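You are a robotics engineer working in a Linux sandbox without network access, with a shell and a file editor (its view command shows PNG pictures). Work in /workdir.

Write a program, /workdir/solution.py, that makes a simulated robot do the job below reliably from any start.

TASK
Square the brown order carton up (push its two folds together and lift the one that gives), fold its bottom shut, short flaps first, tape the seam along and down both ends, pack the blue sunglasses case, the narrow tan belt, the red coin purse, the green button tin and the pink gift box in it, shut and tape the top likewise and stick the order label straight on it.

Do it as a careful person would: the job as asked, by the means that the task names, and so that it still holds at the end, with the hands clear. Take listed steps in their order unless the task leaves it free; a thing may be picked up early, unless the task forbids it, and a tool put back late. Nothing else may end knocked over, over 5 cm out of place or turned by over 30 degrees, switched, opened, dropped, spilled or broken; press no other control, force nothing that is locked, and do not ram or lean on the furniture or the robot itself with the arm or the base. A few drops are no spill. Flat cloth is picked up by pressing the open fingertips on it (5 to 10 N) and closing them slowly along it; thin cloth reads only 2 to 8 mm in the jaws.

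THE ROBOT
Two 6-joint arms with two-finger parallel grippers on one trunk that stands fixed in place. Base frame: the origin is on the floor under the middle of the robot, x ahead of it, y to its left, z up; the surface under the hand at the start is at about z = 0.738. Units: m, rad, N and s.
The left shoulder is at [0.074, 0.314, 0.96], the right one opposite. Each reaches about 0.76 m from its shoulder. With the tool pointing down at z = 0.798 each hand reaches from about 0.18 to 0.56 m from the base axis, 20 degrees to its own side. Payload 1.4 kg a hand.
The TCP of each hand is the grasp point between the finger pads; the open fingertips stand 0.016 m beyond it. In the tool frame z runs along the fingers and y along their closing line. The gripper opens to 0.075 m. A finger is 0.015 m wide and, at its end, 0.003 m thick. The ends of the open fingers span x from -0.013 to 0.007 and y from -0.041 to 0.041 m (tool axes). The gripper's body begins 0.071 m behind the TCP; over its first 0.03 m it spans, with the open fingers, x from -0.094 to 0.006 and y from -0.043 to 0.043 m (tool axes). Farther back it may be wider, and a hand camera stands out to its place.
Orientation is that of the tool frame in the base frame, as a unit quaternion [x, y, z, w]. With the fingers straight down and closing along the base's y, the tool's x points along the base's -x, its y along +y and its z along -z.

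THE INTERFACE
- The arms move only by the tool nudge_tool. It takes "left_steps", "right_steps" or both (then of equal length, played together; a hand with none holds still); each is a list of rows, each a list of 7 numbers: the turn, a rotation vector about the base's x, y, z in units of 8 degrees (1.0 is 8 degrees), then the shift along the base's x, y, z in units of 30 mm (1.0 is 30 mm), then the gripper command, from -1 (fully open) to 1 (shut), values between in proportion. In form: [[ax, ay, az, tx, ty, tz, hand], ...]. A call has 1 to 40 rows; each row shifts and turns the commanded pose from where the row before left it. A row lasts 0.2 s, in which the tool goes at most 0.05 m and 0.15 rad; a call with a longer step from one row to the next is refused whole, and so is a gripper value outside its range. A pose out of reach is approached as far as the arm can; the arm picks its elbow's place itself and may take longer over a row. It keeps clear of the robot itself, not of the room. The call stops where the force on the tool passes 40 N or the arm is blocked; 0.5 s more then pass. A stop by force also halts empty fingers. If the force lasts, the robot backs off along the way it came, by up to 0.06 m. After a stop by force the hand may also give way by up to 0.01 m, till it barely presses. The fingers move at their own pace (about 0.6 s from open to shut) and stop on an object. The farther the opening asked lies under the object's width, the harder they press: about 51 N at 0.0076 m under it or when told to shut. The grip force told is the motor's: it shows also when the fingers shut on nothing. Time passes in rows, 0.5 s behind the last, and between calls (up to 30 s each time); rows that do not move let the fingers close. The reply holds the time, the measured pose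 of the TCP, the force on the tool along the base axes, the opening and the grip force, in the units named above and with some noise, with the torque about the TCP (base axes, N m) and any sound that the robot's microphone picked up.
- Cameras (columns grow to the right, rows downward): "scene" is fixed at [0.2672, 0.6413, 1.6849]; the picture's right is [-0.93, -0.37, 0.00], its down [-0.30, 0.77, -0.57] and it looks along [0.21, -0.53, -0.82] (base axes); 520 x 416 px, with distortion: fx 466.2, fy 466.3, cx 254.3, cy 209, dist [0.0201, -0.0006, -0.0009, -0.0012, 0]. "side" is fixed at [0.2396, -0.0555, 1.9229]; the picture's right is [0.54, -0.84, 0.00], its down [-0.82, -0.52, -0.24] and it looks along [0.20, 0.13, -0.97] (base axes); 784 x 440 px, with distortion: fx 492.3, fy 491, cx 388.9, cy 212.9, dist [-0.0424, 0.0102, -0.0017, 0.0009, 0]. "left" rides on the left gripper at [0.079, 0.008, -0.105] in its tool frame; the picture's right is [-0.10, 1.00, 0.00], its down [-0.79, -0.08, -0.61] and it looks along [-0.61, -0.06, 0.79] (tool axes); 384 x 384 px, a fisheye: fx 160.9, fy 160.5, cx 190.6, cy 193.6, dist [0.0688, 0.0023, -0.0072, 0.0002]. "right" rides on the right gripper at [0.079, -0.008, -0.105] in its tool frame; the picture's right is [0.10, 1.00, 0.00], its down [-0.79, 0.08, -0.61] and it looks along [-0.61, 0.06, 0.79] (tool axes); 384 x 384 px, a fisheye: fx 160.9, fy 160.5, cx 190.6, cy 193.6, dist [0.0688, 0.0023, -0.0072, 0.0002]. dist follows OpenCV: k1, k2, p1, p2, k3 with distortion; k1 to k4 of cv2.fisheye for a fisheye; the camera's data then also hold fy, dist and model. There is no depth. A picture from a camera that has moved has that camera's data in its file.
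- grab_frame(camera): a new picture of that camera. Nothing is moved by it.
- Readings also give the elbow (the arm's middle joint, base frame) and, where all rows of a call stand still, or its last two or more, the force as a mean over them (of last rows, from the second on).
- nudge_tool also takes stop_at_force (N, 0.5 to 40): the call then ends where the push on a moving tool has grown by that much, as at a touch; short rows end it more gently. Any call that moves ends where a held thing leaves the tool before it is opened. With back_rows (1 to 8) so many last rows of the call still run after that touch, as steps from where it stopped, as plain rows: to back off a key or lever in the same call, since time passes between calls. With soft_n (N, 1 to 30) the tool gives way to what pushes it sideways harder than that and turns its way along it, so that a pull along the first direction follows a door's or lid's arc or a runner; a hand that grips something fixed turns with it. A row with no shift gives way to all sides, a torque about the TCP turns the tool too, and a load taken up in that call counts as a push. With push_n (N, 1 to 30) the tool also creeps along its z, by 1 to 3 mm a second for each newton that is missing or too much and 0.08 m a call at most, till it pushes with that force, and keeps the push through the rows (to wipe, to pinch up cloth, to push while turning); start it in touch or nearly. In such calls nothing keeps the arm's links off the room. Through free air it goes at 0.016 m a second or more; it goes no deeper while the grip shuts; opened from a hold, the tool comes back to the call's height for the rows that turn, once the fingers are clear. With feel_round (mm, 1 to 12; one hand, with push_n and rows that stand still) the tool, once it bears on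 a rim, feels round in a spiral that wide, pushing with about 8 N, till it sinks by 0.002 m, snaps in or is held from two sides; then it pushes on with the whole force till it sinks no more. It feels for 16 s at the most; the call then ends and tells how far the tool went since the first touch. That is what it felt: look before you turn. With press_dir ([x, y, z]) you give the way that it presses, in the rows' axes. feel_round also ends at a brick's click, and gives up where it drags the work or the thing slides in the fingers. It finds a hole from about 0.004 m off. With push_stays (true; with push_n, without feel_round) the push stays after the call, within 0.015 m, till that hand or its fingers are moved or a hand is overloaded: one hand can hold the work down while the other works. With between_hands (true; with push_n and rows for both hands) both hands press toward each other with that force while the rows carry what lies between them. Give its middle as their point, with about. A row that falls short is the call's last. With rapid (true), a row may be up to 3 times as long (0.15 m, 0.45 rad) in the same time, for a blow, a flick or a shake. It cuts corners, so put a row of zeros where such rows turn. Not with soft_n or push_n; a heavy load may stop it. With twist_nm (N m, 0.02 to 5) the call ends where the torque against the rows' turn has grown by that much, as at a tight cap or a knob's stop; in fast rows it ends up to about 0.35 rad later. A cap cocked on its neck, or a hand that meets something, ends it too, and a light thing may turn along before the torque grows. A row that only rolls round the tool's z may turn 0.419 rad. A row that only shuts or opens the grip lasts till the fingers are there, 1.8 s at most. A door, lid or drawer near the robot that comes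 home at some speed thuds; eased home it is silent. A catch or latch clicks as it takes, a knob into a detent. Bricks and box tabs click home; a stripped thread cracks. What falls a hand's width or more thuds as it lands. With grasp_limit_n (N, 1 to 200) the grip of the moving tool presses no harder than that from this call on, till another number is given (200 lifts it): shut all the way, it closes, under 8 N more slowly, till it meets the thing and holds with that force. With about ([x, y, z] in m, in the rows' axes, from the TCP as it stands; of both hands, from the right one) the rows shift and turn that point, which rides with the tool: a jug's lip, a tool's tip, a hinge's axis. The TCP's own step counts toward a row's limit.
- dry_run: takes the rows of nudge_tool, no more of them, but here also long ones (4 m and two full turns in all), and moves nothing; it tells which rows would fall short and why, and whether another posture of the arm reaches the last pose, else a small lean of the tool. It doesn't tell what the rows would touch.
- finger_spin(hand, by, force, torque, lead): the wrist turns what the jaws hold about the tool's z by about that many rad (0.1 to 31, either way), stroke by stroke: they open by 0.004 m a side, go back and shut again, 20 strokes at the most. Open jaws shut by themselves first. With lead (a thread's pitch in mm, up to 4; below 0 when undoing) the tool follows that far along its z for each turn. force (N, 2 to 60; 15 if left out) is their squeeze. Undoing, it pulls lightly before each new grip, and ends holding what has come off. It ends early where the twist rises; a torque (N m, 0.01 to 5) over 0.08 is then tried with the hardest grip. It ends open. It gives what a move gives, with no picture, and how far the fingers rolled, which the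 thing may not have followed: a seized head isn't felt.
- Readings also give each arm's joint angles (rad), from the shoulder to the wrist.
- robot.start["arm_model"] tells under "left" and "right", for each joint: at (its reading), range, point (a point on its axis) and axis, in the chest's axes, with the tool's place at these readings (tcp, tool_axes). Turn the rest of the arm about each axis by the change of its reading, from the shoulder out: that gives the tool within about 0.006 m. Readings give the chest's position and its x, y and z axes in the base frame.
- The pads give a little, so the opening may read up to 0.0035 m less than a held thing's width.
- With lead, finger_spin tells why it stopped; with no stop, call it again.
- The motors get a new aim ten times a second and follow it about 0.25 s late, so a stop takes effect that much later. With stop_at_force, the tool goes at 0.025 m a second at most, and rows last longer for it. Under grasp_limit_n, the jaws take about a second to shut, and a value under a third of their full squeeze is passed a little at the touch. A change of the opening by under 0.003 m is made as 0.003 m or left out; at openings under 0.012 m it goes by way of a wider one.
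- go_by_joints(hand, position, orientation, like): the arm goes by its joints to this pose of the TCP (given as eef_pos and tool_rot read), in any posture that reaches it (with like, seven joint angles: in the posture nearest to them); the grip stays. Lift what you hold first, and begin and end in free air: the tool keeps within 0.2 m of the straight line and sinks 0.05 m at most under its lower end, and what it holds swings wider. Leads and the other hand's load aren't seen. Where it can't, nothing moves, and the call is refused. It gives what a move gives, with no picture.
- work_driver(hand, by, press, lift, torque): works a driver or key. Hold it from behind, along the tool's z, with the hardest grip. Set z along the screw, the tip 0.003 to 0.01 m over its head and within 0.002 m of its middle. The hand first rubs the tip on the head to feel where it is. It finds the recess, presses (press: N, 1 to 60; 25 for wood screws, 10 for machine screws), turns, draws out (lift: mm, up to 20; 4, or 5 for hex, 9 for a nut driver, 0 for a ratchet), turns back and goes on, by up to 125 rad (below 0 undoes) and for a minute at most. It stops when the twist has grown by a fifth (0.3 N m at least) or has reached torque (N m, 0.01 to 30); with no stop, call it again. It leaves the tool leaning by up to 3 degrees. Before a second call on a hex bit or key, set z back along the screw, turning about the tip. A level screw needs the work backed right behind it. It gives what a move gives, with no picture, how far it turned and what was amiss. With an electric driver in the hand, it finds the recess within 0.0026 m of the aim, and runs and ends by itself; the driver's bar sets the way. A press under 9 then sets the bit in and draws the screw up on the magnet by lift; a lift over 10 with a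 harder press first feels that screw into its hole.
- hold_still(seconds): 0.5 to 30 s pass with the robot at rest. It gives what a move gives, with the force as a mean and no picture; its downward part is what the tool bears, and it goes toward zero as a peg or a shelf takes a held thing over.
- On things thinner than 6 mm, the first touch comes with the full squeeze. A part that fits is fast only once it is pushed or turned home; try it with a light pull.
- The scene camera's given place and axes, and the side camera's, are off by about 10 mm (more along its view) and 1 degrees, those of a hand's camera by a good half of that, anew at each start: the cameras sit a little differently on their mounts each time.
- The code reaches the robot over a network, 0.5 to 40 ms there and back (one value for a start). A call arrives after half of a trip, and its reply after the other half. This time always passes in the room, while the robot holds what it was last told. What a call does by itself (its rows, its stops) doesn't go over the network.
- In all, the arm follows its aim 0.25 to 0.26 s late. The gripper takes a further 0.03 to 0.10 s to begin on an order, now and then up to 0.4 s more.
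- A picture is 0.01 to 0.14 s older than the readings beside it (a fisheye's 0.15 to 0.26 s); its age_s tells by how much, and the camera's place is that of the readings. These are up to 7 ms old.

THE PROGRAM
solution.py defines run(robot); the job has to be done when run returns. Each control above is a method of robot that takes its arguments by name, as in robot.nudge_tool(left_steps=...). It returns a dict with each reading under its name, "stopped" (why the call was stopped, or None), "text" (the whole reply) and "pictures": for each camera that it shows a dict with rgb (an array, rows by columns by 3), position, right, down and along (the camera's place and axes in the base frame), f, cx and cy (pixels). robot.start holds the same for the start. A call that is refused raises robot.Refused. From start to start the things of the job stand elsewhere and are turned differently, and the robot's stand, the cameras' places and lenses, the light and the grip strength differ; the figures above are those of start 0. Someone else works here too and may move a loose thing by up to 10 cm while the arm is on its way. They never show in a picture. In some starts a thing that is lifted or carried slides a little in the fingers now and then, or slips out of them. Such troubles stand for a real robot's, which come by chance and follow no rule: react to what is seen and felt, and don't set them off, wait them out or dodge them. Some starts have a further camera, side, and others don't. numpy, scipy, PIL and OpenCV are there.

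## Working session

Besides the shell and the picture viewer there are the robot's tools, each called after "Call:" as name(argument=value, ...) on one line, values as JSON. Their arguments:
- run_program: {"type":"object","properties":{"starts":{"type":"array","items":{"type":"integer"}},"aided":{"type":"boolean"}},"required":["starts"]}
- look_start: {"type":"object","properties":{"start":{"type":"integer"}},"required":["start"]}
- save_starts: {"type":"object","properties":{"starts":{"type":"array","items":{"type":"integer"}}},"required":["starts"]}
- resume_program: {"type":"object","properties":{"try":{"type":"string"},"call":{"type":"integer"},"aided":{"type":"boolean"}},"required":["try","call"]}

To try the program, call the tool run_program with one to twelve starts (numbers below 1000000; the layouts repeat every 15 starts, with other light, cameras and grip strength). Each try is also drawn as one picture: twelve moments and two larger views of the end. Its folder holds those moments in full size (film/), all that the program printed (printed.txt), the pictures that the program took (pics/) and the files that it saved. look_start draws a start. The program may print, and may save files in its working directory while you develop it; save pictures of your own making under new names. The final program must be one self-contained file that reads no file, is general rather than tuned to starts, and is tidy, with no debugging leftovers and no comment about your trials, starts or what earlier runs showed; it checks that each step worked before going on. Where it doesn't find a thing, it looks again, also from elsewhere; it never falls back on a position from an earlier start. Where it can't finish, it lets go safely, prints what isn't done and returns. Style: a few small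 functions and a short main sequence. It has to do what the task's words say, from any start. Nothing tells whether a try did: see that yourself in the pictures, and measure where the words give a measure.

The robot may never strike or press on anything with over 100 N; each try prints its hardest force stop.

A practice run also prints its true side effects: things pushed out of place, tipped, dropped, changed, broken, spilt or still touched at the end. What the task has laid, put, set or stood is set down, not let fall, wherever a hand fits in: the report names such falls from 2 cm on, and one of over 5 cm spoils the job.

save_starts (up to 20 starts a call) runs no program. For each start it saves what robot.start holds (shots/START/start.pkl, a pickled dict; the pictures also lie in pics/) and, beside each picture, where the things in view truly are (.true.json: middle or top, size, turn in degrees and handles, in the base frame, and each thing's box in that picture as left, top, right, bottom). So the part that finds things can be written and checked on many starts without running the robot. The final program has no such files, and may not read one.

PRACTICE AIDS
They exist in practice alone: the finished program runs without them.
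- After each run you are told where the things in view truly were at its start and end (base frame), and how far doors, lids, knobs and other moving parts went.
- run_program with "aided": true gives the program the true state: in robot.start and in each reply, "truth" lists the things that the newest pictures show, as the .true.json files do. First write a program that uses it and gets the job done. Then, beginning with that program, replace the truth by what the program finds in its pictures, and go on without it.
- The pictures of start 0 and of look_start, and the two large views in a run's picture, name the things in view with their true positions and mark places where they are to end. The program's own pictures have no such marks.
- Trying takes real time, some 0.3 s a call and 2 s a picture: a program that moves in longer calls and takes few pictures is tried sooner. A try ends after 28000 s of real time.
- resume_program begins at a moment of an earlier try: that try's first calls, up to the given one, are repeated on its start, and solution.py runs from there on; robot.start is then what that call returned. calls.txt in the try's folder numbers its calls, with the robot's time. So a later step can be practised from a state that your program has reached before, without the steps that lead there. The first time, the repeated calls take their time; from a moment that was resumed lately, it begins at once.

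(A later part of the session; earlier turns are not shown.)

```bash
cd /workdir && cat src/10* src/20* src/25*
```

```text
"""Sets up the order carton, packs it, tapes it and labels it, with two arms and their cameras.

Poses are 4 x 4 matrices in the base frame. Lengths are in metres; angles that are written out
are in degrees, joint angles in radians.
"""
import collections
import functools
import itertools

import cv2
import numpy as np
from scipy import ndimage, sparse
from scipy.spatial import ConvexHull
from scipy.spatial.transform import Rotation

LEFT, RIGHT = HANDS = ("left", "right")
SIDE, OTHER = {LEFT: 1.0, RIGHT: -1.0}, {LEFT: RIGHT, RIGHT: LEFT}
X, Y, Z = np.eye(3)
RANDOM = np.random.default_rng(0)


class Trouble(Exception):
    """A step has not worked."""


# ---------------------------------------------------------------- poses

def dot(a, b):
    return (a * b).sum(-1)


def norm(v):
    return np.linalg.norm(v, axis=-1)


def unit(v):
    v = np.asarray(v, float)
    return v / (norm(v)[..., None] + 1e-12)


def frame(origin, axes=np.eye(3)):
    pose = np.zeros(np.broadcast_shapes(np.shape(origin)[:-1], np.shape(axes)[:-2]) + (4, 4))
    pose[..., :3, :3], pose[..., :3, 3], pose[..., 3, 3] = axes, origin, 1
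    return pose


def shift(x=0.0, y=0.0, z=0.0):
    return frame(np.stack(np.broadcast_arrays(x, y, z), -1))


def twist(vector):
    """The pose that is shifted by the first three numbers and turned by the last three."""
    return frame(vector[..., :3], Rotation.from_rotvec(vector[..., 3:]).as_matrix())


def turn(axis, degrees):
    cross, angle = np.cross(np.eye(3), unit(axis)), np.radians(degrees)[..., None, None]
    return frame(0 * X, np.eye(3) + np.sin(angle) * cross + (1 - np.cos(angle)) * (cross @ cross))


def pointing(origin, along, across):
    """The pose whose z runs along `along` and whose y lies nearest to `across`."""
    z = unit(along)
    x = unit(np.cross(across, z))
    return frame(origin, np.stack([x, np.cross(z, x), z], -1))


def inverse(pose):
    return np.linalg.inv(pose)


def place(pose):
    return pose[..., :3, 3]


def heading(pose):
    return np.degrees(np.arctan2(pose[1, 0], pose[0, 0]))


def apply(pose, points):
    origin = place(pose) if pose.ndim == 2 else place(pose)[..., None, :]
    return np.asarray(points, float) @ pose[..., :3, :3].swapaxes(-1, -2) + origin


def difference(start, end):
    """The shift and the rotation vector, in base axes, that lead from one pose to another."""
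    spin = Rotation.from_matrix(end[..., :3, :3] @ start[..., :3, :3].swapaxes(-1, -2))
    return np.concatenate([place(end) - place(start), spin.as_rotvec()], -1)


def effort(start, end):
    """How far apart poses are, a radian counting as 0.15 m."""
    step = difference(start, end)
    return norm(step[..., :3]) + 0.15 * norm(step[..., 3:])


def blend(start, end, count):
    """So many even steps from one pose to another."""
    steps = twist(difference(start, end) * np.arange(1, count + 1)[:, None] / count)
    return frame(place(start) + place(steps), steps[:, :3, :3] @ start[:3, :3])


def search(cost, usual, spread, rounds=500):
    """The values within a spread of the usual ones that cost least; straying costs a little."""
    best, least = np.zeros(len(usual)), cost(*usual)
    for scale in np.geomspace(1, 0.03, rounds):
        trial = np.clip(best + scale * RANDOM.normal(size=len(best)), -1, 1)
        price = cost(*(usual + trial * spread)) + 0.002 * trial @ trial
        if price < least:
            best, least = trial, price
    return usual + best * spread


# ---------------------------------------------------------------- the arm

LOW = np.array([-2.583, -1.536, 0.035, -1.536, 0.035, -2.059])
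HIGH = np.array([3.019, 2.059, 3.054, 1.536, 3.107, 2.059])
UPPER_ARM, FOREARM, ELBOW_KINK, WRIST, HAND, CRANK = 0.264, 0.2522, 0.2402, 0.0739, 0.1663, 0.044
STIFFNESS = np.array([295.0, 270.0, 270.0, 15.5, 13.0, 10.5])
WIDE = 0.075
FINGERTIP = shift(-0.003, 0, 0.016)


def arm_base(hand):
    return np.array([0.06, 0.3 * SIDE[hand], 0.96])


def arm_plane(bearing):
    outward = np.stack([np.cos(bearing), np.sin(bearing), 0 * bearing], -1)
    return outward, np.cross(Z, outward)


def mix(angle, first, second):
    return np.cos(angle)[..., None] * first + np.sin(angle)[..., None] * second


def arm_links(hand, joints):
    """The places of shoulder, elbow, both wrist joints and the wrist motor; the tool's pose."""
    q, side = np.moveaxis(np.asarray(joints, float), -1, 0), SIDE[hand]
    outward, normal = arm_plane(-side * q[0])
    pitch = q[1] + q[2] + q[3]
    shoulder = arm_base(hand) + 0.02 * outward
    elbow = shoulder + UPPER_ARM * mix(q[1], Z, outward)
    bend = elbow + FOREARM * mix(q[1] + q[2] - ELBOW_KINK, Z, outward)
    wrist = bend + WRIST * mix(pitch, Z, outward)
    z = mix(side * (q[4] - np.pi / 2), mix(pitch, Z, outward), normal)
    unrolled = mix(pitch, outward, -Z)
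    x = mix(-side * q[5], unrolled, np.cross(z, unrolled))
    tool = frame(wrist + HAND * z + CRANK * x, np.stack([x, np.cross(z, x), z], -1))
    return shoulder, elbow, bend, wrist, wrist - 0.05 * unrolled, tool


def tool_pose(hand, joints):
    return arm_links(hand, joints)[-1]


def solve_arm(hand, pose):
    """The joint angles for tool poses, and the room to the nearest limit (below 0: too far)."""
    side, x, z = SIDE[hand], pose[..., :3, 0], pose[..., :3, 2]
    wrist = place(pose) - HAND * z - CRANK * x - arm_base(hand)
    bearing = np.arctan2(wrist[..., 1], wrist[..., 0])
    outward, normal = arm_plane(bearing)
    pitch = (np.arctan2(dot(z, outward), z[..., 2]) + 0.5) % (2 * np.pi) - 0.5
    far = dot(wrist, outward) - 0.02 - WRIST * np.sin(pitch)
    high = wrist[..., 2] - WRIST * np.cos(pitch)
    stretch = (far ** 2 + high ** 2 - UPPER_ARM ** 2 - FOREARM ** 2) / (2 * UPPER_ARM * FOREARM)
    bend = np.arccos(np.clip(stretch, -1, 1))
    lean = np.arctan2(far, high) - np.arctan2(FOREARM * np.sin(bend),
                                              UPPER_ARM + FOREARM * np.cos(bend))
    unrolled = mix(pitch, outward, -Z)
    roll = np.arctan2(dot(x, np.cross(z, unrolled)), dot(x, unrolled))
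    swing = np.arcsin(np.clip(dot(z, normal), -1, 1))
    joints = np.stack([-side * bearing, lean, bend + ELBOW_KINK, pitch - lean - bend - ELBOW_KINK,
                       np.pi / 2 + side * swing, -side * roll], -1)
    room = np.minimum(joints - LOW, HIGH - joints).min(-1)
    return joints, np.minimum(room, 2 * (0.98 - stretch))


def joint_rates(hand, joints, point=FINGERTIP):
    """How a frame that rides on the tool shifts and turns with each joint."""
    return difference(tool_pose(hand, joints) @ point,
                      tool_pose(hand, joints + 1e-5 * np.eye(6)) @ point) / 1e-5


def bearing_on(hand, pose, force, point=FINGERTIP):
    """The pose to ask for, so that the soft arm stands at `pose` and pushes with `force`."""
    joints = solve_arm(hand, pose)[0]
    give = joint_rates(hand, joints, point)[:, :3] @ force / STIFFNESS
    return tool_pose(hand, joints + give) @ inverse(tool_pose(hand, joints)) @ pose


def beads(start, end, count):
    """Balls (x, y, z, radius) in a line."""
    return np.linspace(start, end, count)


def hand_balls(gap):
    """Balls that fill a hand, in its tool frame."""
    finger = np.vstack([beads((0.004, 0.002, 0.013, 0.003), (-0.006, 0.012, -0.05, 0.013), 6),
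                        beads((-0.01, 0.002, 0.013, 0.003), (-0.06, 0.012, -0.05, 0.013), 6)])
    finger[:, 1] += gap / 2
    rails = [beads((x, -0.032, -0.083, 0.013), (x, 0.032, -0.083, 0.013), 4)
             for x in (-0.082, -0.006)]
    return np.vstack([finger, finger * [1, -1, 1, 1], *rails,
                      beads((-CRANK, 0, -0.1, 0.033), (-CRANK, 0, -0.16, 0.033), 3),
                      beads((0, 0, -0.14, 0.012), (0.06, 0, -0.13, 0.012), 4),
                      [(0.086, 0, -0.118, 0.026)]])


def arm_balls(hand, joints, in_hand):
    """The middles and radii of balls that fill an arm; `in_hand` are those on its tool."""
    *links, tool = arm_links(hand, joints)
    stations = np.r_[np.linspace(0.25, 2, 10), 3, 4]
    weights = np.array([np.interp(stations, range(5), row) for row in np.eye(5)]).T
    middles = np.concatenate([weights @ np.stack(links, -2), apply(tool, in_hand[:, :3])], -2)
    return middles, np.r_[weights @ [0.045, 0.065, 0.043, 0.036, 0.04], in_hand[:, 3]]


# ---------------------------------------------------------------- the hand cameras

TIP_CORNERS = np.array([[0.007, -0.0387, 0.014], [0.007, 0.0387, 0.014]])
JOINT_PLAY = np.radians([0.3, 0.3, 0.3, 0.35, 0.4, 0.5])


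class View:
    """A picture of a hand's fisheye camera, with the best known pose of that camera."""

    def __init__(self, hand, picture, joints):
        self.hand, self.joints, self.rgb = hand, joints, picture["rgb"]
        self.focal = np.array([picture["f"], picture["fy"]])
        self.centre = np.array([picture["cx"], picture["cy"]])
        self.angles = np.linspace(0, 1.6, 400)
        self.radii = self.angles * np.polyval([*picture["dist"][::-1], 1], self.angles ** 2)
        self.pose = pointing(picture["position"], picture["along"], picture["down"])
        self.mount = inverse(tool_pose(hand, joints)) @ self.pose
        half = len(self.rgb) // 2
        self.clear = cv2.circle(np.zeros(self.rgb.shape[:2], np.uint8), (half, half), half - 7, 1, -1)

    @property
    def tool(self):
        return self.pose @ inverse(self.mount)

    def pixels(self, points):
        local = apply(inverse(self.pose), points)
        angle = np.arctan2(norm(local[..., :2]), local[..., 2])
        radius = np.interp(angle, self.angles, self.radii)
        return unit(local[..., :2]) * radius[..., None] * self.focal + self.centre

    def bearings(self, pixels):
        """The unit rays through pixels, in the camera's axes."""
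        flat = (pixels - self.centre) / self.focal
        angle = np.interp(norm(flat), self.radii, self.angles)[..., None]
        return np.concatenate([unit(flat) * np.sin(angle), np.cos(angle)], -1)

    def cover(self, middles, radii):
        """Leaves out the pixels that balls may hide."""
        offsets = middles - place(self.pose)
        sizes = self.focal[0] * np.arcsin(np.minimum(1, (radii + 0.004) / norm(offsets)))
        ahead = offsets @ self.pose[:3, 2] > 0.02
        for spot, size in zip(self.pixels(middles[ahead]), sizes[ahead]):
            cv2.circle(self.clear, spot.round().astype(int).tolist(), int(1.2 * size), 0, -1)

    def find_features(self):
        grey = cv2.cvtColor(self.rgb, cv2.COLOR_RGB2GRAY)
        finder = cv2.SIFT_create(1200, contrastThreshold=0.015)
        spots, looks = finder.detectAndCompute(grey, self.clear)
        if len(spots) < 2:
            self.rays, self.looks = np.tile(Z, (2, 1)), np.zeros((2, 128), np.float32)
            return
        self.rays = self.bearings(np.array([spot.pt for spot in spots]) - 0.25)
        self.looks = np.sqrt(looks / looks.sum(1, keepdims=True))


def match_features(views):
    """For every feature that a pair of views shares: both view numbers and both rays."""
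    found = []
    for view in views:
        view.find_features()
    for i, j in itertools.combinations(range(len(views)), 2):
        if norm(place(views[i].pose) - place(views[j].pose)) < 0.04:
            continue
        alike = views[i].looks @ views[j].looks.T
        best = alike.argmax(1)
        second, first = np.partition(alike, -2, axis=1)[:, -2:].T
        good = (1 - first < 0.6 * (1 - second)) & (alike.argmax(0)[best] == np.arange(len(best)))
        found.append((np.full(good.sum(), i), np.full(good.sum(), j),
                      views[i].rays[good], views[j].rays[best[good]]))
    return [np.concatenate(column) for column in zip(*found)]


def ray_misses(poses, matches):
    """By what angle each matched pair of rays fails to meet, and its slopes over both poses."""
    i, j, ray_i, ray_j = matches
    a, b = dot(poses[i, :3, :3], ray_i[:, None]), dot(poses[j, :3, :3], ray_j[:, None])
    base = place(poses)[j] - place(poses)[i]
    off_a, off_b = (base - ray * dot(ray, base)[:, None] for ray in (a, b))
    scale = np.hypot(norm(off_a), norm(off_b))[:, None]
    miss = dot(base, np.cross(a, b) / scale)
    moved = np.cross(a, b) - miss[:, None] * (off_a + off_b) / scale
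    slopes = np.hstack([-moved, np.cross(a, np.cross(b, base)),
                        moved, np.cross(b, np.cross(base, a))]) / scale
    columns = np.hstack([6 * k[:, None] + np.arange(6) for k in (i, j)])
    return miss, sparse.csr_matrix((slopes.ravel(), columns.ravel(), 12 * np.arange(len(i) + 1)),
                                   shape=(len(i), 6 * len(poses)))


def adjust(poses_of, spread, matches, coarsest):
    """The likeliest values (of the given spread) whose camera poses make matched rays meet."""
    values, nudges = np.zeros(len(spread)), 1e-5 * np.eye(len(spread))
    for tolerance in [*np.geomspace(coarsest, 0.002, 10), *[0.002] * 6]:
        poses = poses_of(values)
        miss, slopes = ray_misses(poses, matches)
        weight = 1 / (1 + (miss / tolerance) ** 2) / (2 * tolerance)
        slopes = sparse.diags(weight) @ slopes
        chain = np.array([difference(poses, poses_of(values + d)).ravel() for d in nudges]) / 1e-5
        values -= np.linalg.solve(chain @ (slopes.T @ slopes) @ chain.T + np.diag(spread ** -2),
                                  chain @ (slopes.T @ (miss * weight)) + values / spread ** 2)
    return values, int((abs(miss) < 0.004).sum())


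def find_mount(views):
    """Where the camera sits on the hand, from the open fingertips that all its pictures share."""
    view, zoom = views[0], 4
    grey = np.percentile([cv2.cvtColor(v.rgb, cv2.COLOR_RGB2GRAY) for v in views], 60, axis=0)
    grey = cv2.resize(grey, None, fx=zoom, fy=zoom, interpolation=cv2.INTER_CUBIC)
    tips = []
    for u, v in (view.pixels(apply(view.tool, TIP_CORNERS)) * zoom).astype(int) - 110:
        patch = grey[v:v + 260, u:u + 220]
        dark = patch < (np.percentile(patch, 2) + np.percentile(patch, 60)) / 2
        blobs, _ = ndimage.label(dark)
        rows, columns = np.nonzero(blobs == np.bincount(blobs[dark]).argmax())
        tips.append([u + columns[rows < rows.min() + 6].mean(), v + rows.min() - 0.5])
    rays = view.bearings((np.array(tips) + 0.5) / zoom - 0.5) @ view.mount[:3, :3].T
    rays /= np.hypot(rays[:, 0], rays[:, 2])[:, None]
    seen = rays * np.ptp(TIP_CORNERS[:, 1]) / np.ptp(rays[:, 1])
    return frame((TIP_CORNERS - seen).mean(0), view.mount[:3, :3])


def calibrate(views):
    """Puts the views in their true poses; returns each arm's joint offsets and camera mount."""
    own = {hand: [v for v in views if v.hand == hand] for hand in HANDS}
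    views = own[LEFT] + own[RIGHT]
    seat = {hand: find_mount(own[hand]) for hand in HANDS}
    pivot = frame(TIP_CORNERS.mean(0))

    def unpack(values):
        for hand, rows in zip(HANDS, values.reshape(2, -1, 6)):
            mount = pivot @ twist(rows[1]) @ inverse(pivot) @ seat[hand]
            joints = np.array([v.joints for v in own[hand]]) + rows[0] + rows[2:]
            yield rows[0], mount, tool_pose(hand, joints) @ mount

    spread = np.tile(np.r_[[0.03] * 6, [0.0005] * 3, [0.008] * 3,
                           np.tile(JOINT_PLAY, len(own[LEFT]))], 2)
    matches = match_features(views)
    values, support = adjust(lambda v: np.vstack([poses for _, _, poses in unpack(v)]),
                             spread, matches, 0.06)
    if support < 500:
        raise Trouble("the cameras see too little to find their true places")
    offsets, mounts = {}, {}
    for hand, (offsets[hand], mounts[hand], poses) in zip(HANDS, unpack(values)):
        for view, view.pose in zip(own[hand], poses):
            view.mount = mounts[hand]
    return offsets, mounts


# ---------------------------------------------------------------- what things look like

# Hue (degrees), saturation and brightness, each from and to, once the table has its usual green.
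COLOURS = {"table": (85, 175, 0.09, 0.35, 0.15, 1), "card": (15, 72, 0.2, 1, 0.1, 1),
           "white": (0, 360, 0, 0.12, 0.52, 1), "dark": (0, 360, 0, 0.5, 0, 0.48),
           "red": (340, 378, 0.3, 1, 0.12, 1), "amber": (18, 62, 0.45, 1, 0.15, 1),
           "tan": (10, 45, 0.33, 1, 0.15, 1), "green": (95, 160, 0.25, 1, 0.12, 1),
           "blue": (195, 255, 0.22, 1, 0.08, 1), "pink": (290, 368, 0.07, 0.55, 0.2, 1)}
TABLE_GREEN = (0.59, 0.71, 0.61)

LENGTH, WIDTH, WALL, FLAP, CARD, SLIT = 0.24, 0.17, 0.102, 0.085, 0.003, 0.006
TOP, END = shift(z=(WALL + CARD) / 2), LENGTH / 2 + CARD
OPEN, SHUT = (0, 0), (90, 90)
TRAY_FLOOR, FEEDER_HEIGHT, LABEL = 0.004, 0.075, np.array([0.114, 0.076])
GUN_HEIGHT, HANDLE_Y = 0.029, -0.015
ROLL, ROLLER, ROLLER_RADIUS = shift(0.04, 0.011), shift(0.143, -0.047), 0.012
# Colour, plan (two sides or a diameter) and height, in the order of packing.
GOODS = {"sunglasses case": ("blue", (0.135, 0.048), 0.034), "belt": ("tan", (0.056,), 0.028),
         "coin purse": ("red", (0.072, 0.046), 0.024), "button tin": ("green", (0.051,), 0.023),
         "gift box": ("pink", (0.048, 0.048), 0.03)}

# Blocks are (pose, size). Marks are (colour, weight, points), a weight below 0 for "not this";
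# marks on edges also have the normals of both faces, and count only where they are the outline.
Shape = collections.namedtuple("Shape", "blocks marks")


class Thing:
    """Something on the table, where it was last seen or put."""

    def __init__(self, shape, pose):
        self.shape, self.pose, self.skew = shape, pose, 0.0

    def blocks(self):
        return [(self.pose @ pose, size) for pose, size in self.shape.blocks]

    def edges(self):
        return edge_points(self.shape.blocks, 4)


def edge_points(blocks, count):
    return np.vstack([apply(pose, outline(size[:2], -size[2] / 2, size[2] / 2, count=count))
                      for pose, size in blocks])


def distances(points, blocks):
    """How far each point lies outside the nearest of the blocks."""
    nearest = np.ones(points.shape[:-1])
    for pose, size in blocks:
        beyond = abs((points - place(pose)) @ pose[:3, :3]) - np.array(size) / 2
        nearest = np.minimum(nearest, norm(np.maximum(beyond, 0)) + np.minimum(beyond.max(-1), 0))
    return nearest


def outline(plan, *heights, grown=0.0, count=6):
    """Points round a rectangle or a circle at each of the heights."""
    side = np.column_stack([np.linspace(-1, 1, count, endpoint=False), -np.ones(count)])
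    ring = np.vstack([side, -side, side[:, ::-1] * [-1, 1], side[:, ::-1] * [1, -1]])
    ring = (unit(ring) if len(plan) == 1 else ring) * (np.array(plan) / 2 + grown)
    return np.vstack([np.insert(ring, 2, z, axis=1) for z in heights])


def contour_marks(colour, blocks):
    """Marks just within and just beyond the outer edges of blocks."""
    hull = ConvexHull(edge_points(blocks, 1))
    normals, found = hull.equations[:, :3], []
    for (face, corner), neighbour in np.ndenumerate(hull.neighbors):
        if face < neighbour and normals[face] @ normals[neighbour] < 0.95:
            a, b = hull.points[np.delete(hull.simplices[face], corner)]
            found += [(point, normals[face], normals[neighbour])
                      for point in np.linspace(a, b, 2 + int(norm(b - a) / 0.04))[1:-1]
                      if distances(point, blocks) < 0.005]
    points, *faces = np.swapaxes(found, 0, 1)
    return [(colour, weight, points + beyond * unit(sum(faces)), *faces)
            for weight, beyond in ((1, -0.005), (-1, 0.003))]


def flat_shape():
    plan = (WALL + 2 * FLAP, LENGTH + WIDTH)
    return Shape([(shift(z=CARD), (*plan, 2 * CARD))],
                 [("card", 1, outline(plan, CARD, grown=-0.003, count=10)),
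                  ("card", -1, outline(plan, CARD, grown=0.012))])


def carton_shape(lower=OPEN, upper=OPEN):
    """Walls and flaps about the middle, x along the seam; each end's short and long flap angle."""
    short_sides, long_sides = plates = [], []
    for quarter in range(4):
        long = quarter % 2
        across, along = (WIDTH, LENGTH) if long else (LENGTH, WIDTH)
        wall = turn(Z, 90 * quarter) @ shift((across + CARD) / 2) @ turn(Y, -90)
        plates[long].append((wall, (WALL, along + CARD, CARD)))
        for end, angles in ((1, upper), (-1, lower)):
            hinge = shift(end * (WALL / 2 - 0.005 * (not long))) @ turn(Y, -end * angles[long])
            plates[long].append((wall @ hinge @ shift(end * FLAP / 2), (FLAP, along - SLIT, CARD)))
    return Shape(short_sides + long_sides,
                 contour_marks("card", short_sides) + contour_marks("card", long_sides))


def good_shape(colour, plan, height):
    sides = np.delete(outline(plan, 0.25 * height, 0.8 * height, grown=-0.0025), np.s_[::6], 0)
    return Shape([(shift(z=height / 2), (plan[0], plan[-1], height))],
                 [(colour, 2, sides),
                  (colour, -1, outline(plan, height / 2, grown=0.02))])


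def gun_shape():
    """The tape gun on its side, x from the handle to the head."""
    handle = shift(-0.082, HANDLE_Y)
    return Shape([(handle, (0.131, 0.022, 0.03)), (ROLL, (0.1, 0.1, 0.056)),
                  (shift(0.122, -0.025), (0.064, 0.075, 0.056))],
                 [("red", 1, apply(handle, outline((0.131, 0.022), -0.01, 0.01, grown=-0.002))),
                  ("red", 1, apply(ROLL, outline((0.068,), 0.028))),
                  ("amber", 1, apply(ROLL, outline((0.098,), 0.026)))])


def feeder_shape():
    """The feeder about its label's middle, x from the label's free end inward."""
    body, plan = shift(0.026), (0.118, 0.12)
    margin = outline(LABEL, 0, grown=0.003, count=10)
    return Shape([(body @ shift(z=-FEEDER_HEIGHT / 2), (*plan, FEEDER_HEIGHT))],
                 [("white", 2, outline(LABEL, 0, grown=-0.003, count=10)),
                  ("white", -1, margin[margin[:, 0] > -0.025]),
                  ("table", -1, apply(body, outline(plan, 0, -0.07, grown=-0.004))),
                  ("dark", 1, apply(body, outline(plan, -0.01, -0.06, grown=-0.006)))])


def tray_shape():
    plan = (0.21, 0.28)
    return Shape([(shift(z=0.006), (*plan, 0.012)), (shift(z=0.02), (0.18, 0.25, 0.036))],
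                 [("table", -1, outline(plan, 0.008, grown=-0.008)),
                  ("card", -1, outline(plan, 0.008, grown=-0.015)),
                  ("table", 1, outline(plan, 0, grown=0.02))])


def board_shape():
    """The instruction board about the middle of its foot; it leans back along x."""
    face, plan = turn(Y, -70) @ shift(0.21), (0.42, 0.42)
    foot = np.linspace((0, -0.2, 0), (0, 0.2, 0), 15)
    beside = outline(plan, 0, grown=0.012, count=14)
    return Shape([(face @ shift(z=-0.04), (0.44, 0.44, 0.08))],
                 [("white", 1, foot + [0.003, 0, 0.008]), ("table", 1, foot - 0.008 * X),
                  ("white", 1, apply(face, outline(plan, 0, grown=-0.006))),
                  ("table", -3, apply(face, outline(plan, 0, grown=-0.03))),
                  ("table", 1, apply(face, beside[abs(beside[:, 0] + 0.14) < 0.06]))])


def table_shape():
    """The table top about the middle of its near edge."""
    edge = np.linspace((0, -0.45, 0), (0, 0.45, 0), 30)
    return Shape([(shift(0.5, 0, -0.2), (1.0, 2.0, 0.4))],
                 [("table", 1, edge + 0.008 * X), ("table", -1, edge - 0.012 * X)])


# ---------------------------------------------------------------- finding things in pictures

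def table_colour(views):
    pixels = np.vstack([view.rgb[view.clear > 0][::7] for view in views]).astype(float)
    green = (pixels[:, 1] > 1.05 * pixels[:, [0, 2]].max(1)) & (pixels[:, 1] > 80)
    if green.sum() < 200:
        raise Trouble(f"the {views[0].hand} camera does not show the table")
    return np.median(pixels[green], 0)


def colour_mask(view, colour):
    balanced = [np.interp(view.rgb[..., c], [0, view.green[c], 255], [0, TABLE_GREEN[c], 1])
                for c in range(3)]
    hsv = cv2.cvtColor(np.dstack(balanced).astype(np.float32), cv2.COLOR_RGB2HSV)
    low, high = COLOURS[colour][::2], COLOURS[colour][1::2]
    hsv[..., 0] = (hsv[..., 0] - low[0]) % 360 + low[0]
    mask = ((hsv >= low) & (hsv <= high)).all(-1).astype(np.float32)
    return cv2.morphologyEx(mask, cv2.MORPH_CLOSE, np.ones((3, 3)))


@functools.lru_cache(120)
def evidence(view, colour, wanted, blur):
    """For each pixel, how much it speaks for (up to 1) or against (down to -1) a mark on it."""
    if blur > 1:
        return cv2.GaussianBlur(evidence(view, colour, wanted, 1), None, blur)
    mask = colour_mask(view, colour)
    wrong = cv2.GaussianBlur(1 - mask if wanted else mask, None, 0.9)
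    return (wanted - wrong ** 2) * view.clear


def agreement(views, shape, poses, blur=1):
    """How well the pictures bear out each of the poses: 1 at best."""
    total, seen = 0, 1e-9
    for colour, weight, points, *faces in shape.marks:
        for view in views:
            pixels = view.pixels(apply(poses, points)).astype(np.float32)
            found = cv2.remap(evidence(view, colour, weight > 0, blur), pixels, None,
                              cv2.INTER_LINEAR)
            in_view = 0.15 + 0.85 * cv2.remap(view.clear, pixels, None, cv2.INTER_NEAREST)
            if faces:
                sight = apply(inverse(poses), place(view.pose)[None]) - points
                counts = dot(sight, faces[0]) * dot(sight, faces[1]) < 0
                found, in_view = found * counts, in_view * counts
            total += abs(weight) * found.mean(-1)
            seen += max(weight, 0) * in_view.mean(-1)
    return total / seen


def vary(poses, spread, count):
    """Poses near the given ones; the spread is that of shift, turn and shear."""
    changes = RANDOM.uniform(-1, 1, (count, 7)) * spread
    poses, steps = poses[np.arange(count) % len(poses)], twist(changes[:, :6])
    shear = np.eye(3) + changes[:, 6, None, None] * np.outer(X, Y)
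    return frame(place(poses) + place(steps), steps[:, :3, :3] @ poses[:, :3, :3] @ shear)


def on_table(reach, degrees, height=0.0, shear=0.0):
    """The spread of a thing that stands on a level surface."""
    return np.array([reach, reach, height, 0, 0, np.radians(degrees), shear])


def fit(views, shape, guess, spread, count=1500):
    """The pose within the spread of a guess that suits the pictures best, and how well."""
    poses = np.vstack([[guess], vary(np.array([guess]), spread, count)])
    step = np.minimum(spread, [0.04, 0.04, 0.02, 0.3, 0.3, 0.4, 0.3])
    for scale in np.geomspace(1, 0.015, 22):
        blur = 6 if scale > 0.6 else 3 if scale > 0.2 else 1
        keep = int(3 + 25 * scale)
        best = poses[np.argsort(-agreement(views, shape, poses, blur))[:keep]]
        poses = np.vstack([best, vary(best, scale * step, 40 + 5 * keep)])
        poses = poses[(abs(place(poses) - place(guess)) <= spread[:3] + 1e-6).all(1)]
    return best[0], agreement(views, shape, best[:1])[0]
```

```bash
cd /workdir && cat src/30*
```

```text
# ---------------------------------------------------------------- moving the robot

BODY = [(shift(0, 0, 0.86), (0.29, 0.86, 0.09)), (shift(-0.02, 0, 1.3), (0.1, 0.1, 1.0)),
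        *[(shift(0.06, y, 0.95), (0.1, 0.1, 0.1)) for y in (-0.3, 0.3)]]
ROOMY = 0.03
WANDER = np.array([0.6, 0.6, 0.6, 1, 1, 1])


class Arms:
    """Both arms, moved by true tool poses rather than by what the motors read."""

    def __init__(self, robot):
        self.robot, self.reading = robot, robot.start
        self.sent = {hand: self.motor_pose(hand) for hand in HANDS}
        self.pose = dict(self.sent)
        self.opening = dict.fromkeys(HANDS, WIDE)
        self.offsets = dict.fromkeys(HANDS, np.zeros(6))

    def joints(self, hand):
        return np.delete(self.reading[hand + "_joint angles"], 2)

    def motor_pose(self, hand):
        return frame(self.reading[hand + "_eef_pos"], tool_pose(hand, self.joints(hand))[:3, :3])

    def felt_pose(self, hand):
        return tool_pose(hand, solve_arm(hand, self.motor_pose(hand))[0] + self.offsets[hand])

    def force(self, hand):
        return np.array(self.reading[hand + "_wrist_force"])

    def gap(self, hand):
        return self.reading[hand + "_finger_gap"]

    def rows(self, hand, poses):
        joints = solve_arm(hand, poses)[0] - self.offsets[hand]
        sent = tool_pose(hand, np.clip(joints, LOW + 0.01, HIGH - 0.01))
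        steps = difference(np.vstack([[self.sent[hand]], sent[:-1]]), sent)
        grip = np.full(len(sent), 1 - 2 * self.opening[hand] / WIDE)
        rows = np.column_stack([np.degrees(steps[:, 3:]) / 8, steps[:, :3] / 0.03, grip])
        return rows.tolist(), sent[-1]

    def play(self, paths, **options):
        """Goes through one pose a row. Returns why the robot stopped early, if it did."""
        for first in range(0, max(map(len, paths.values())), 40):
            part = {hand: np.array(path[first:first + 40]) for hand, path in paths.items()}
            rows = {hand: self.rows(hand, part[hand]) for hand in part}
            steps = {hand + "_steps": rows[hand][0] for hand in part}
            self.reading = self.robot.nudge_tool(**steps, **options)
            for hand in part:
                self.sent[hand], self.pose[hand] = rows[hand][1], part[hand][-1]
                if "now the measured" in self.reading["text"]:
                    self.sent[hand], self.pose[hand] = self.motor_pose(hand), self.felt_pose(hand)
            if self.reading["stopped"]:
                return self.reading["stopped"]
        return None

    def move(self, ways, speed=0.15, spin=0.6, **options):
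        """Moves the hands in step and in straight lines, each through its pose or poses."""
        ways = {hand: np.vstack([[self.pose[hand]], np.reshape(way, (-1, 4, 4))])
                for hand, way in ways.items()}
        legs = np.array([difference(way[:-1], way[1:]) for way in ways.values()])
        seconds = np.maximum(norm(legs[..., :3]) / speed, norm(legs[..., 3:]) / spin).max(0)
        counts = np.maximum(1, np.ceil(seconds / 0.2 - 0.05)).astype(int)
        return self.play({hand: np.vstack([blend(*leg) for leg in zip(way, way[1:], counts)])
                          for hand, way in ways.items()}, **options)

    def arcs(self, starts, goals):
        """The rows that lead from poses to others with all joints turning evenly."""
        ends = {hand: solve_arm(hand, np.array([starts[hand], goals[hand]]))[0] for hand in goals}
        for count in itertools.count(3):
            paths = {hand: tool_pose(hand, np.linspace(*ends[hand], count)) for hand in ends}
            steps = np.array([difference(path[:-1], path[1:]) for path in paths.values()])
            if norm(steps[..., :3]).max() < 0.04 and norm(steps[..., 3:]).max() < 0.13:
                return {hand: path[1:] for hand, path in paths.items()}

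    def wait(self, seconds):
        self.reading = self.robot.hold_still(seconds=seconds)

    def grip(self, hand, opening, **options):
        self.opening[hand] = opening
        self.play({hand: [self.pose[hand]] * 2}, **options)


class Rig(Arms):
    """The arms with their cameras, and their ways round the things that these have shown."""

    def __init__(self, robot):
        super().__init__(robot)
        self.things, self.mounts, self.greens = {}, {}, {}
        self.held, self.load = {}, {}

    def carry(self, hand, name, grip, balls):
        """Notes that a hand holds a thing; the tool's pose and the balls are in the thing's frame."""
        self.held[hand] = name
        self.load[hand] = np.column_stack([apply(inverse(grip), balls[:, :3]), balls[:, 3]])

    def release(self, hand, opening):
        self.grip(hand, opening)
        self.held[hand], self.load[hand] = None, []

    def balls(self, hand, poses):
        in_hand = np.vstack([hand_balls(self.opening[hand]), *self.load.get(hand, [])])
        return arm_balls(hand, solve_arm(hand, np.asarray(poses))[0], in_hand)

    def look(self, *hands):
        """Pictures from arms that have come to rest, without the parts that show the robot."""
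        self.wait(0.5)
        views = []
        for hand in hands:
            picture = self.robot.grab_frame(camera=hand)["pictures"][hand]
            view = View(hand, picture, self.joints(hand))
            if self.mounts:
                view.mount, view.green = self.mounts[hand], self.greens[hand]
                view.pose = self.felt_pose(hand) @ view.mount
            for arm in HANDS:
                view.cover(*self.balls(arm, self.felt_pose(arm)))
            views.append(view)
        return views

    def blocks(self, but=()):
        return [block for name, thing in self.things.items()
                if name not in (*but, *self.held.values()) for block in thing.blocks()]

    def clearance(self, hand, poses, but=(), other=None):
        """The room between an arm at each pose and the robot and all things but some."""
        middles, radii = self.balls(hand, poses)
        room = distances(middles, self.blocks(but))
        room[..., 7:] = np.minimum(room[..., 7:], distances(middles[..., 7:, :], BODY))
        if other is not None:
            others, sizes = self.balls(OTHER[hand], other)
            squares = (dot(middles, middles)[..., None] + dot(others, others)[..., None, :]
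                       - 2 * middles @ others.swapaxes(-1, -2))
            room = np.minimum(room, (np.sqrt(abs(squares)) - sizes).min(-1) - 0.015)
        return (room - radii).min(-1)

    def ease(self, hand, poses, but=(), other=None):
        """The clearance, or the room in the joints where that is less."""
        return np.minimum(self.clearance(hand, poses, but, other),
                          0.12 * solve_arm(hand, np.asarray(poses))[1])

    def route(self, hand, goal):
        """Poses that lead through free air to the goal, or None."""
        def room(joints):
            return self.clearance(hand, tool_pose(hand, joints), other=self.pose[OTHER[hand]])

        def free(first, last):
            path = np.linspace(first, last, 24)
            allowed = room(ends) - 0.003 + 0.04 * norm(path[..., None, :] - ends)
            return (room(path) > np.minimum(0.025, allowed.min(-1))).all(0)

        if self.ease(hand, goal, other=self.pose[OTHER[hand]]) < 0:
            return None
        start, end = ends = solve_arm(hand, np.array([self.pose[hand], goal]))[0]
        if free(start, end):
            return [goal]
        for spread in (0.25, 0.5, 0.8, 1.2):
            stops = np.linspace(start, end, 80) + spread * RANDOM.normal(size=(80, 6)) * WANDER
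            stops = np.clip(stops, LOW + 0.15, HIGH - 0.15)
            stops = stops[(abs(solve_arm(hand, tool_pose(hand, stops))[0] - stops) < 1e-3).all(1)
                          & (solve_arm(hand, tool_pose(hand, stops))[1] > 0.1)]
            ways = itertools.product([start], stops[free(start, stops)], stops[free(stops, end)], [end])
            for way in sorted(ways, key=lambda way: norm(np.diff(way, axis=0) / WANDER).sum())[:60]:
                if free(way[1], way[2]):
                    return tool_pose(hand, way[1:])
        return None

    def go(self, hand, goals):
        """Brings a hand through free air to the first of the poses that it finds a way to."""
        for goal in np.reshape(goals, (-1, 4, 4))[:4]:
            stops = self.route(hand, goal)
            if stops is not None:
                legs = [self.arcs({hand: a}, {hand: b})[hand]
                        for a, b in zip([self.pose[hand], *stops], stops)]
                stopped = self.play({hand: np.vstack(legs)})
                if stopped:
                    raise Trouble(f"the {hand} hand was stopped on its way: {stopped}")
                return
        raise Trouble(f"the {hand} hand finds no free way")

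    def go_near(self, hand, poses, costs):
        """Brings a hand to the cheapest of the poses that has room round it."""
        lack = np.maximum(0, ROOMY - self.ease(hand, poses, other=self.pose[OTHER[hand]]))
        turned = norm(solve_arm(hand, poses)[0] - solve_arm(hand, self.pose[hand])[0])
        self.go(hand, poses[np.argsort(costs + 0.02 * turned + 30 * lack)])

    def park(self, hand):
        rest = pointing((0.3, 0.45 * SIDE[hand], 1.08), (0.7, 0, -1), Y)
        poses = vary(rest[None], np.array([0.1, 0.1, 0.1, 0.5, 0.5, 0.5, 0]), 300)
        self.go_near(hand, poses, effort(rest, poses))

    def reach(self, goals):
        """Brings hands to poses in free air, one after the other, each making way if need be."""
        for hand, goal in goals.items():
            other = OTHER[hand]
            wanted = min(ROOMY, self.clearance(hand, goal, other=goals.get(other)) - 0.002)
            if self.clearance(hand, goal, other=self.pose[other]) < wanted:
                self.park(other)
            self.go(hand, goal)

    def aim(self, hand, target, offset):
        """Brings a hand's camera to about that offset from a point, looking at it."""
        spots = target + offset + RANDOM.normal(size=(1500, 3)) * np.linspace(0, 0.15, 1500)[:, None]
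        along = unit(target - spots) + RANDOM.uniform(-0.12, 0.12, spots.shape)
        poses = pointing(spots, along, RANDOM.normal(size=spots.shape)) @ turn(Y, 12)
        self.go_near(hand, poses @ frame(-place(self.mounts[hand])), norm(spots - target - offset))
```

```bash
cd /workdir && cat src/40* src/50* src/55*
```

```text
# ---------------------------------------------------------------- looking over the table

# The left hand's place, direction and roll; the right hand mirrors it.
SURVEY = [((0.28, 0.52, 0.98), (0.7, 0.1, -1), 0), ((0.43, 0.50, 0.93), (0.9, 0.3, -1), 70),
          ((0.42, 0.38, 0.91), (0.5, -1.0, -1), 20), ((0.30, 0.30, 1.05), (1.0, -1.2, -0.8), -70),
          ((0.44, 0.28, 0.92), (1.0, 0.0, -1), -80), ((0.40, 0.17, 0.90), (0.4, -0.5, -1), -20),
          ((0.42, 0.15, 1.02), (1.0, -0.5, -0.6), 40), ((0.36, 0.25, 0.98), (0.9, 0.5, -1), 20)]


def survey(rig):
    """Looks over the table from many postures and calibrates arms and cameras on the pictures."""
    views = []
    for spot, along, roll in SURVEY:
        mirror = {hand: np.array([1, SIDE[hand], 1]) for hand in HANDS}
        rig.play(rig.arcs(rig.pose, {hand: pointing(spot * mirror[hand], along * mirror[hand], Y)
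                                     @ turn(Z, roll * SIDE[hand]) for hand in HANDS}))
        views += rig.look(*HANDS)
    rig.offsets, rig.mounts = calibrate(views)
    rig.pose = {hand: rig.felt_pose(hand) for hand in HANDS}
    rig.greens = {hand: table_colour([v for v in views if v.hand == hand]) for hand in HANDS}
    for view in views:
        view.green = rig.greens[view.hand]
    return views


def spot(rig, name, views, spread, least, count=1500):
    """Notes where the pictures show a thing. Tells whether they do."""
    thing = rig.things[name]
    pose, score = fit(views, thing.shape, thing.pose, spread, count)
    if score > least:
        thing.pose = pointing(place(pose), pose[:3, 2], np.cross(pose[:3, 2], pose[:3, 0]))
        thing.skew = np.degrees(np.arctan(pose[:3, 0] @ pose[:3, 1]))
    return score > least


def find(rig, name, outlooks, spread, least, views=()):
    """Looks for a thing from each (hand, camera offset), and from elsewhere until it shows."""
    for stray in (0, 0.06, 0.1):
        pictures = list(views)
        for hand, offset in outlooks:
            offset = offset + stray * RANDOM.uniform((0, -1, 0), 1)
            rig.aim(hand, place(rig.things[name].pose), offset)
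            pictures += rig.look(hand)
        if spot(rig, name, pictures, spread * (1 + 3 * stray), least):
            return rig.things[name].pose
    raise Trouble(f"the {name} is not to be seen")


def map_table(rig):
    """Finds the flat carton, which gives the table's height, and then all that stands round it."""
    views = survey(rig)

    def add(name, shape, guess, spread):
        rig.things[name] = Thing(shape, guess)
        if not spot(rig, name, views, spread, 0.3, 4000):
            hand = LEFT if place(guess)[1] > 0 else RIGHT
            find(rig, name, [(hand, (-0.2, y, 0.4)) for y in (-0.1, 0.1)], spread, 0.4)

    add("carton", flat_shape(), shift(0.45, 0.05, 0.74), on_table(0.25, 60, 0.03))
    top = place(rig.things["carton"].pose)[2]
    add("table", table_shape(), shift(0.25, 0, top), on_table(0.2, 20) * [1, 0, 1, 1, 1, 1, 1])
    add("board", board_shape(), shift(0.75, 0, top), on_table(0.25, 45))
    add("tape gun", gun_shape(), shift(0.5, -0.35, top + GUN_HEIGHT), on_table(0.25, 60))
    add("label", feeder_shape(), shift(0.5, -0.45, top + FEEDER_HEIGHT), on_table(0.25, 60))
    add("tray", tray_shape(), shift(0.5, 0.5, top), on_table(0.25, 90))
    return views


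# ---------------------------------------------------------------- squaring and turning the carton

DOWN = pointing(0 * X, -Z, Y)
WORKPLACE, SEAM_HEADING = (0.44, 0.02), 158
# While the carton opens: its angle, the squeeze, the left fold's travel, both hands' lean and
# the left fingertips' height.
OPENING_UP = [(20, 7, 0, 35, -5, 0.001), (35, 6, 0, 35, -8, 0.001), (50, 5, 0, 35, -10, 0.001),
              (65, 5, 0, 35, -10, 0.003), (78, 4, 0.015, 40, -10, 0.008),
              (90, 4, 0.035, 45, -8, 0.012), (105, 3, 0.06, 55, -3, 0.014),
              (120, 3, 0.075, 60, -3, 0.014), (130, 3, 0.08, 60, -3, 0.014)]


def fingertips(hand, base, point, lean, force=0 * Z, face=Z):
    """The tool pose whose fingertips push on a face of `base` at a point, all in its axes.

    Where it would not reach otherwise, the hand leans toward its shoulder.
    """
    point, (force, face) = apply(base, point), [force, face] @ base[:3, :3].T
    reaching = turn(np.cross(point - arm_base(hand), Z), np.arange(0, 40, 0.5))
    axes = (reaching @ base @ lean @ DOWN)[:, :3, :3]
    stand_off = abs(face @ axes) @ (0.01, 0.003, 0)
    poses = frame(point + np.outer(stand_off, face), axes) @ inverse(FINGERTIP)
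    return bearing_on(hand, poses[np.minimum(solve_arm(hand, poses)[1], 0.15).argmax()], force)


def both(pose_for, *values):
    return {hand: pose_for(hand, *values) for hand in HANDS}


def span(rig):
    """How far apart the fingertips of the two hands are."""
    left, right = (place(rig.felt_pose(hand) @ FINGERTIP) for hand in HANDS)
    return norm(left - right)


def resting(rig, poses):
    """The carton's poses, raised or lowered till it stands on the table."""
    lowest = apply(poses, rig.things["carton"].edges())[..., 2].min(-1)
    return shift(z=place(rig.things["table"].pose)[2] - lowest) @ poses


def misplaced(rig, name, pose, margin=0.04):
    """How much a thing at this pose would crowd the others or hang over the table's edge."""
    edges = rig.things[name].edges()
    crowding = margin - distances(apply(pose, edges), rig.blocks(but=[name, "table"])).min()
    overhang = -apply(inverse(rig.things["table"].pose) @ pose, 0.78 * edges)[:, 0].min()
    return max(0, crowding) + 2 * max(0, overhang)


def free_place(rig, yaw, leeway=0):
    """A pose for the carton with about that heading, in easy reach and with room round it."""
    def pose(x, y, yaw):
        return shift(x, y, height) @ turn(Z, yaw)

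    height = place(resting(rig, np.eye(4)))[2]
    return pose(*search(lambda *values: misplaced(rig, "carton", pose(*values)),
                        (*WORKPLACE, yaw), (0.1, 0.15, leeway)))


def facing_place(rig):
    """A free pose in which the carton's long side faces the robot."""
    return free_place(rig, 90 + 110 * place(free_place(rig, 90))[1])


def find_carton(rig, shear=0.0):
    above = 0.38 - place(rig.things["carton"].pose - rig.things["table"].pose)[2]
    outlooks = [(hand, (-0.11, 0.25 * SIDE[hand], above)) for hand in HANDS]
    return find(rig, "carton", outlooks, on_table(0.11, 25, shear=shear), 0.55)


def at_flat(hand, flat, y, z, lean, push=0.0, press=0.0):
    """Shut fingertips at the flat carton, leaning outward; `push` is toward the other hand."""
    return fingertips(hand, flat, (0, y, z - 0.002), turn(X, -lean * SIDE[hand]) @ turn(Y, -8),
                      (0, -push * SIDE[hand], -press))


def slide_flat(rig):
    """Slides the flat carton under both hands to where its folds are easy to get at."""
    def on_top(hand, flat, height, force=0 * Z):
        return fingertips(hand, flat, (0, 0.16 * SIDE[hand], height), turn(Y, -8), force)

    def dragging(hand):
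        way = place(inverse(goal) @ on_top(hand, goal, 0) - inverse(goal) @ on_top(hand, flat, 0))
        return on_top(hand, goal, 0.008, 3.5 * unit(way) - 7 * Z)

    goal = free_place(rig, 0, 6)
    rig.opening = dict.fromkeys(HANDS, 0)
    for _ in range(4):
        flat = find_carton(rig)
        if effort(flat, goal) < 0.025:
            return flat
        rig.reach(both(on_top, flat, 0.07))
        rig.move(both(on_top, flat, 0.025))
        rig.move(both(on_top, flat, 0.008, -7 * Z), 0.05)
        rig.move(both(dragging), 0.07, 0.3)
        rig.move(both(on_top, goal, 0.07))
        rig.things["carton"].pose = goal
    raise Trouble("the flat carton does not slide")


def open_up(rig, flat):
    """Pushes the folds together, lifts the right one and carries it past square, as it springs."""
    fold = (LENGTH + WIDTH) / 2

    def squeeze(beyond, height, push=0, lift=0.0):
        return {LEFT: at_flat(LEFT, flat, fold + beyond, height, 35, push, push and 3 + push / 8),
                RIGHT: at_flat(RIGHT, flat, -fold - beyond, height + lift, -5, push)}

    rig.reach(squeeze(0.015, 0.08))
    rig.move(squeeze(0.015, 0.002), 0.1)
    rig.move(squeeze(0.001, 0.001, 2), 0.04)
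    rig.move(squeeze(0.001, 0.001, 5), 0.04)
    for push in (6, *range(12, 31, 3)):
        rig.move(squeeze(0.001, 0, push, 0.03), 0.06)
        if span(rig) < 2 * fold - 0.008:
            break
    for angle, push, travel, left_lean, right_lean, height in OPENING_UP:
        _, far, high = LENGTH * Y + apply(turn(X, angle), WIDTH * Y)
        _, push, press = push * unit((0, far, high))
        left = fold - travel
        rig.move({LEFT: at_flat(LEFT, flat, left + 0.002, height, left_lean, push),
                  RIGHT: at_flat(RIGHT, flat, left - far - CARD, high - CARD, right_lean, push, press)},
                 0.06)
    rig.wait(25)
    rig.move({RIGHT: shift(0, -0.06, 0.072) @ rig.pose[RIGHT]}, 0.012)
    rig.move({hand: shift(0, 0.04 * SIDE[hand], 0.03) @ rig.pose[hand] for hand in HANDS})
    lying = pointing((0, left - LENGTH / 2 - CARD, WIDTH / 2 + CARD), -X, -Z)
    rig.things["carton"] = Thing(carton_shape(), flat @ lying)


def on_axle(hand, axle, beyond=0.0, push=0):
    """An open hand against an end of the carton; the axle's y runs toward the left hand."""
    side = SIDE[hand]
    axle = axle @ shift(0, side * (END + beyond))
    slant = np.degrees(np.arcsin(0.24 / np.maximum(0.64, -axle[..., 2, 0])))
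    axes = -side * (axle @ turn(Z, slant * side))[..., :3, :3]
    tool = pointing(place(axle), axes[..., 1], axes[..., 2]) @ shift(-0.007, 0, -0.016)
    return bearing_on(hand, tool, -side * push * axle[:3, 1]) if push else tool


def plan_roll(rig, start, first, last):
    """The carton's poses and those of the axle between the hands, for a roll about its seam.

    From 0 to 90 degrees its top goes away from the robot, from 90 to 0 toward it.
    """
    def plan(x, y, yaw, phase, grip_x, grip_z):
        poses = resting(rig, shift(x, y) @ turn(Z, yaw) @ turn(Y, np.linspace(first, last, 7)) @ own)
        hold = inverse(own) @ shift(grip_x, 0, grip_z) @ turn(Y, phase)
        way = [start, *(shift(z=0.018) @ [start, *poses]), shift(z=0.002) @ poses[-1]]
        return poses, way @ hold

    def cost(*values):
        poses, axles = plan(*values)
        ease = min(rig.ease(hand, [*on_axle(hand, axles), *on_axle(hand, axles[[0, -1]], 0.025)],
                            ["carton"]).min() for hand in HANDS)
        return misplaced(rig, "carton", poses[-1], 0.02) + max(0, 0.02 - ease)

    own = inverse(frame(place(start)) @ turn(Z, heading(start) - 90) @ turn(Y, first)) @ start
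    rig.opening = dict.fromkeys(HANDS, 0.055)
    return plan(*search(cost, (0.44, 0, 0, 20, 0, 0.022), (0.05, 0.15, 12, 20, 0.015, 0.02)))


def tip_over(rig, first, last):
    """Squeezes the carton's ends between open hands and rolls it a quarter turn."""
    poses, axles = plan_roll(rig, rig.things["carton"].pose, first, last)
    rig.reach(both(on_axle, axles[0], 0.025))
    beyond = 0.0
    for axle in axles:
        squeeze = 0
        while squeeze < 4.5:
            if beyond < -0.015:
                raise Trouble("the carton is not between the hands")
            rig.move(both(on_axle, axle, beyond, 7), 0.07)
            squeeze = (rig.force(LEFT) - rig.force(RIGHT))[1] / 2
            beyond += 0.0004 * (squeeze - 7)
    rig.move(both(on_axle, axles[-1], 0.025), 0.04)
    rig.things["carton"].pose = poses[-1]


def set_upright(rig):
    """Lifts the lying carton by points near its open end, so that its shut end swings down."""
    def at_end(hand, axle, spin, beyond=0.0, push=0):
        side = SIDE[hand]
        lean = turn(Z, 90 + 105 * side) @ turn(Y, -55) @ turn(Z, spin * side)
        return fingertips(hand, axle, side * (END + beyond) * X, lean, -side * push * X, side * X)

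    carton, pivot = rig.things["carton"], shift(z=0.028)
    start = frame(place(carton.pose @ pivot)) @ turn(Z, heading(carton.pose))
    goal = facing_place(rig)
    way = [start, *shift(z=0.055) @ blend(start, goal @ pivot, 8)[[0, *range(8)]], goal @ pivot]
    rig.opening = dict.fromkeys(HANDS, 0)
    rig.reach(both(at_end, start, 10, 0.025))
    rig.move(both(at_end, start, 10, 0, 6), 0.04)
    rig.move({hand: [at_end(hand, axle, spin, 0, 6)
                     for axle, spin in zip(way, [10, *np.linspace(10, 120, 9), 120])]
              for hand in HANDS}, 0.04, 0.4)
    rig.move(both(at_end, way[-1], 120, 0.025), 0.04)
    carton.pose = goal


def steer(rig, goal, pinch=4):
    """Pinches the standing carton's ends between shut hands and slides it to a pose."""
    def at_end(hand, pose, beyond=0.0, push=0):
        side = SIDE[hand]
        yaw, lean, roll = (-97, 34, 97) if hand == LEFT else (29, 61, -50)
        return fingertips(hand, pose, (side * (END + beyond), 0.055, 0.025),
                          turn(Z, yaw - 0.65 * heading(pose)) @ turn(Y, -lean) @ turn(Z, roll),
                          -side * push * X, side * X)

    start = rig.things["carton"].pose
    rig.opening = dict.fromkeys(HANDS, 0)
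    rig.reach(both(at_end, start, 0.03))
    rig.move(both(at_end, start, 0, pinch), 0.04)
    poses = [*blend(start, goal @ turn(Z, 0.1 * (heading(goal) - heading(start))), 10), goal]
    rig.move({hand: [at_end(hand, pose, 0, pinch) for pose in poses] for hand in HANDS}, 0.04)
    rig.move(both(at_end, goal, 0.03), 0.04)
    rig.things["carton"].pose = goal


# ---------------------------------------------------------------- folding the flaps

SPRING_BACK = 0.6


def at_flap(hand, carton, quarter, angle, lean, push=0.0, beyond=0.0, press=0.0):
    """Shut fingertips on the outside of an upper flap; `quarter` counts walls from the -x end."""
    long = quarter % 2
    hinge = carton @ turn(Z, 90 * quarter) @ shift(-((WIDTH if long else LENGTH) + CARD) / 2, 0,
                                                    WALL / 2 - 0.005 * (not long))
    inward = turn(Y, angle)[:3, 0]
    return fingertips(hand, hinge, apply(turn(Y, angle), (-CARD / 2 - beyond, 0, 0.06)), lean,
                      push * inward - press * Z, -inward)


def at_short_flap(hand, carton, angle, *effort):
    lean = turn(Y, -np.interp(angle, (90, 150), (42, 20)))
    return at_flap(hand, carton, 2 * (hand == LEFT), angle, lean, *effort)


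def at_long_flap(hand, carton, angle, *effort):
    lean = turn(Z, 50 * (hand == LEFT)) @ turn(Y, -57)
    return at_flap(hand, carton, 1 if hand == LEFT else 3, angle, lean, *effort)


def sweep(rig, pose_for, angles, *effort):
    """Takes each hand along with its flap from one angle to another."""
    carton = rig.things["carton"].pose
    rig.move({hand: [pose_for(hand, carton, angle, *effort) for angle in np.linspace(*ends, 10)]
              for hand, ends in angles.items()}, 0.06)


def fold_short_flaps(rig, lower, right_angle):
    """Creases both short flaps; folded to 152 degrees, a flap springs back to about level."""
    carton, angles = rig.things["carton"], {LEFT: 152, RIGHT: right_angle}
    rig.opening = dict.fromkeys(HANDS, 0)
    rig.reach(both(at_short_flap, carton.pose, 0, 0, 0.03))
    rig.move(both(at_short_flap, carton.pose, 0), 0.06)
    sweep(rig, at_short_flap, {hand: (0, angles[hand]) for hand in HANDS}, 4)
    rig.wait(12)
    sweep(rig, at_short_flap, {hand: (angles[hand], 30) for hand in HANDS})
    carton.shape = carton_shape(lower, (90, 0))


def fold_long_flaps(rig, lower):
    """Creases both long flaps at once, so that the light carton is not pushed away."""
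    carton = rig.things["carton"]
    rig.reach(both(at_long_flap, carton.pose, 0, 0, 0.03))
    rig.move(both(at_long_flap, carton.pose, 0), 0.06)
    sweep(rig, at_long_flap, dict.fromkeys(HANDS, (0, 90)), 7)
    rig.wait(10)
    sweep(rig, at_long_flap, dict.fromkeys(HANDS, (90, 50)))
    rig.move(both(at_long_flap, carton.pose, 50, 0, 0.03))
    carton.shape = carton_shape(lower, (90, 90 * SPRING_BACK))
```

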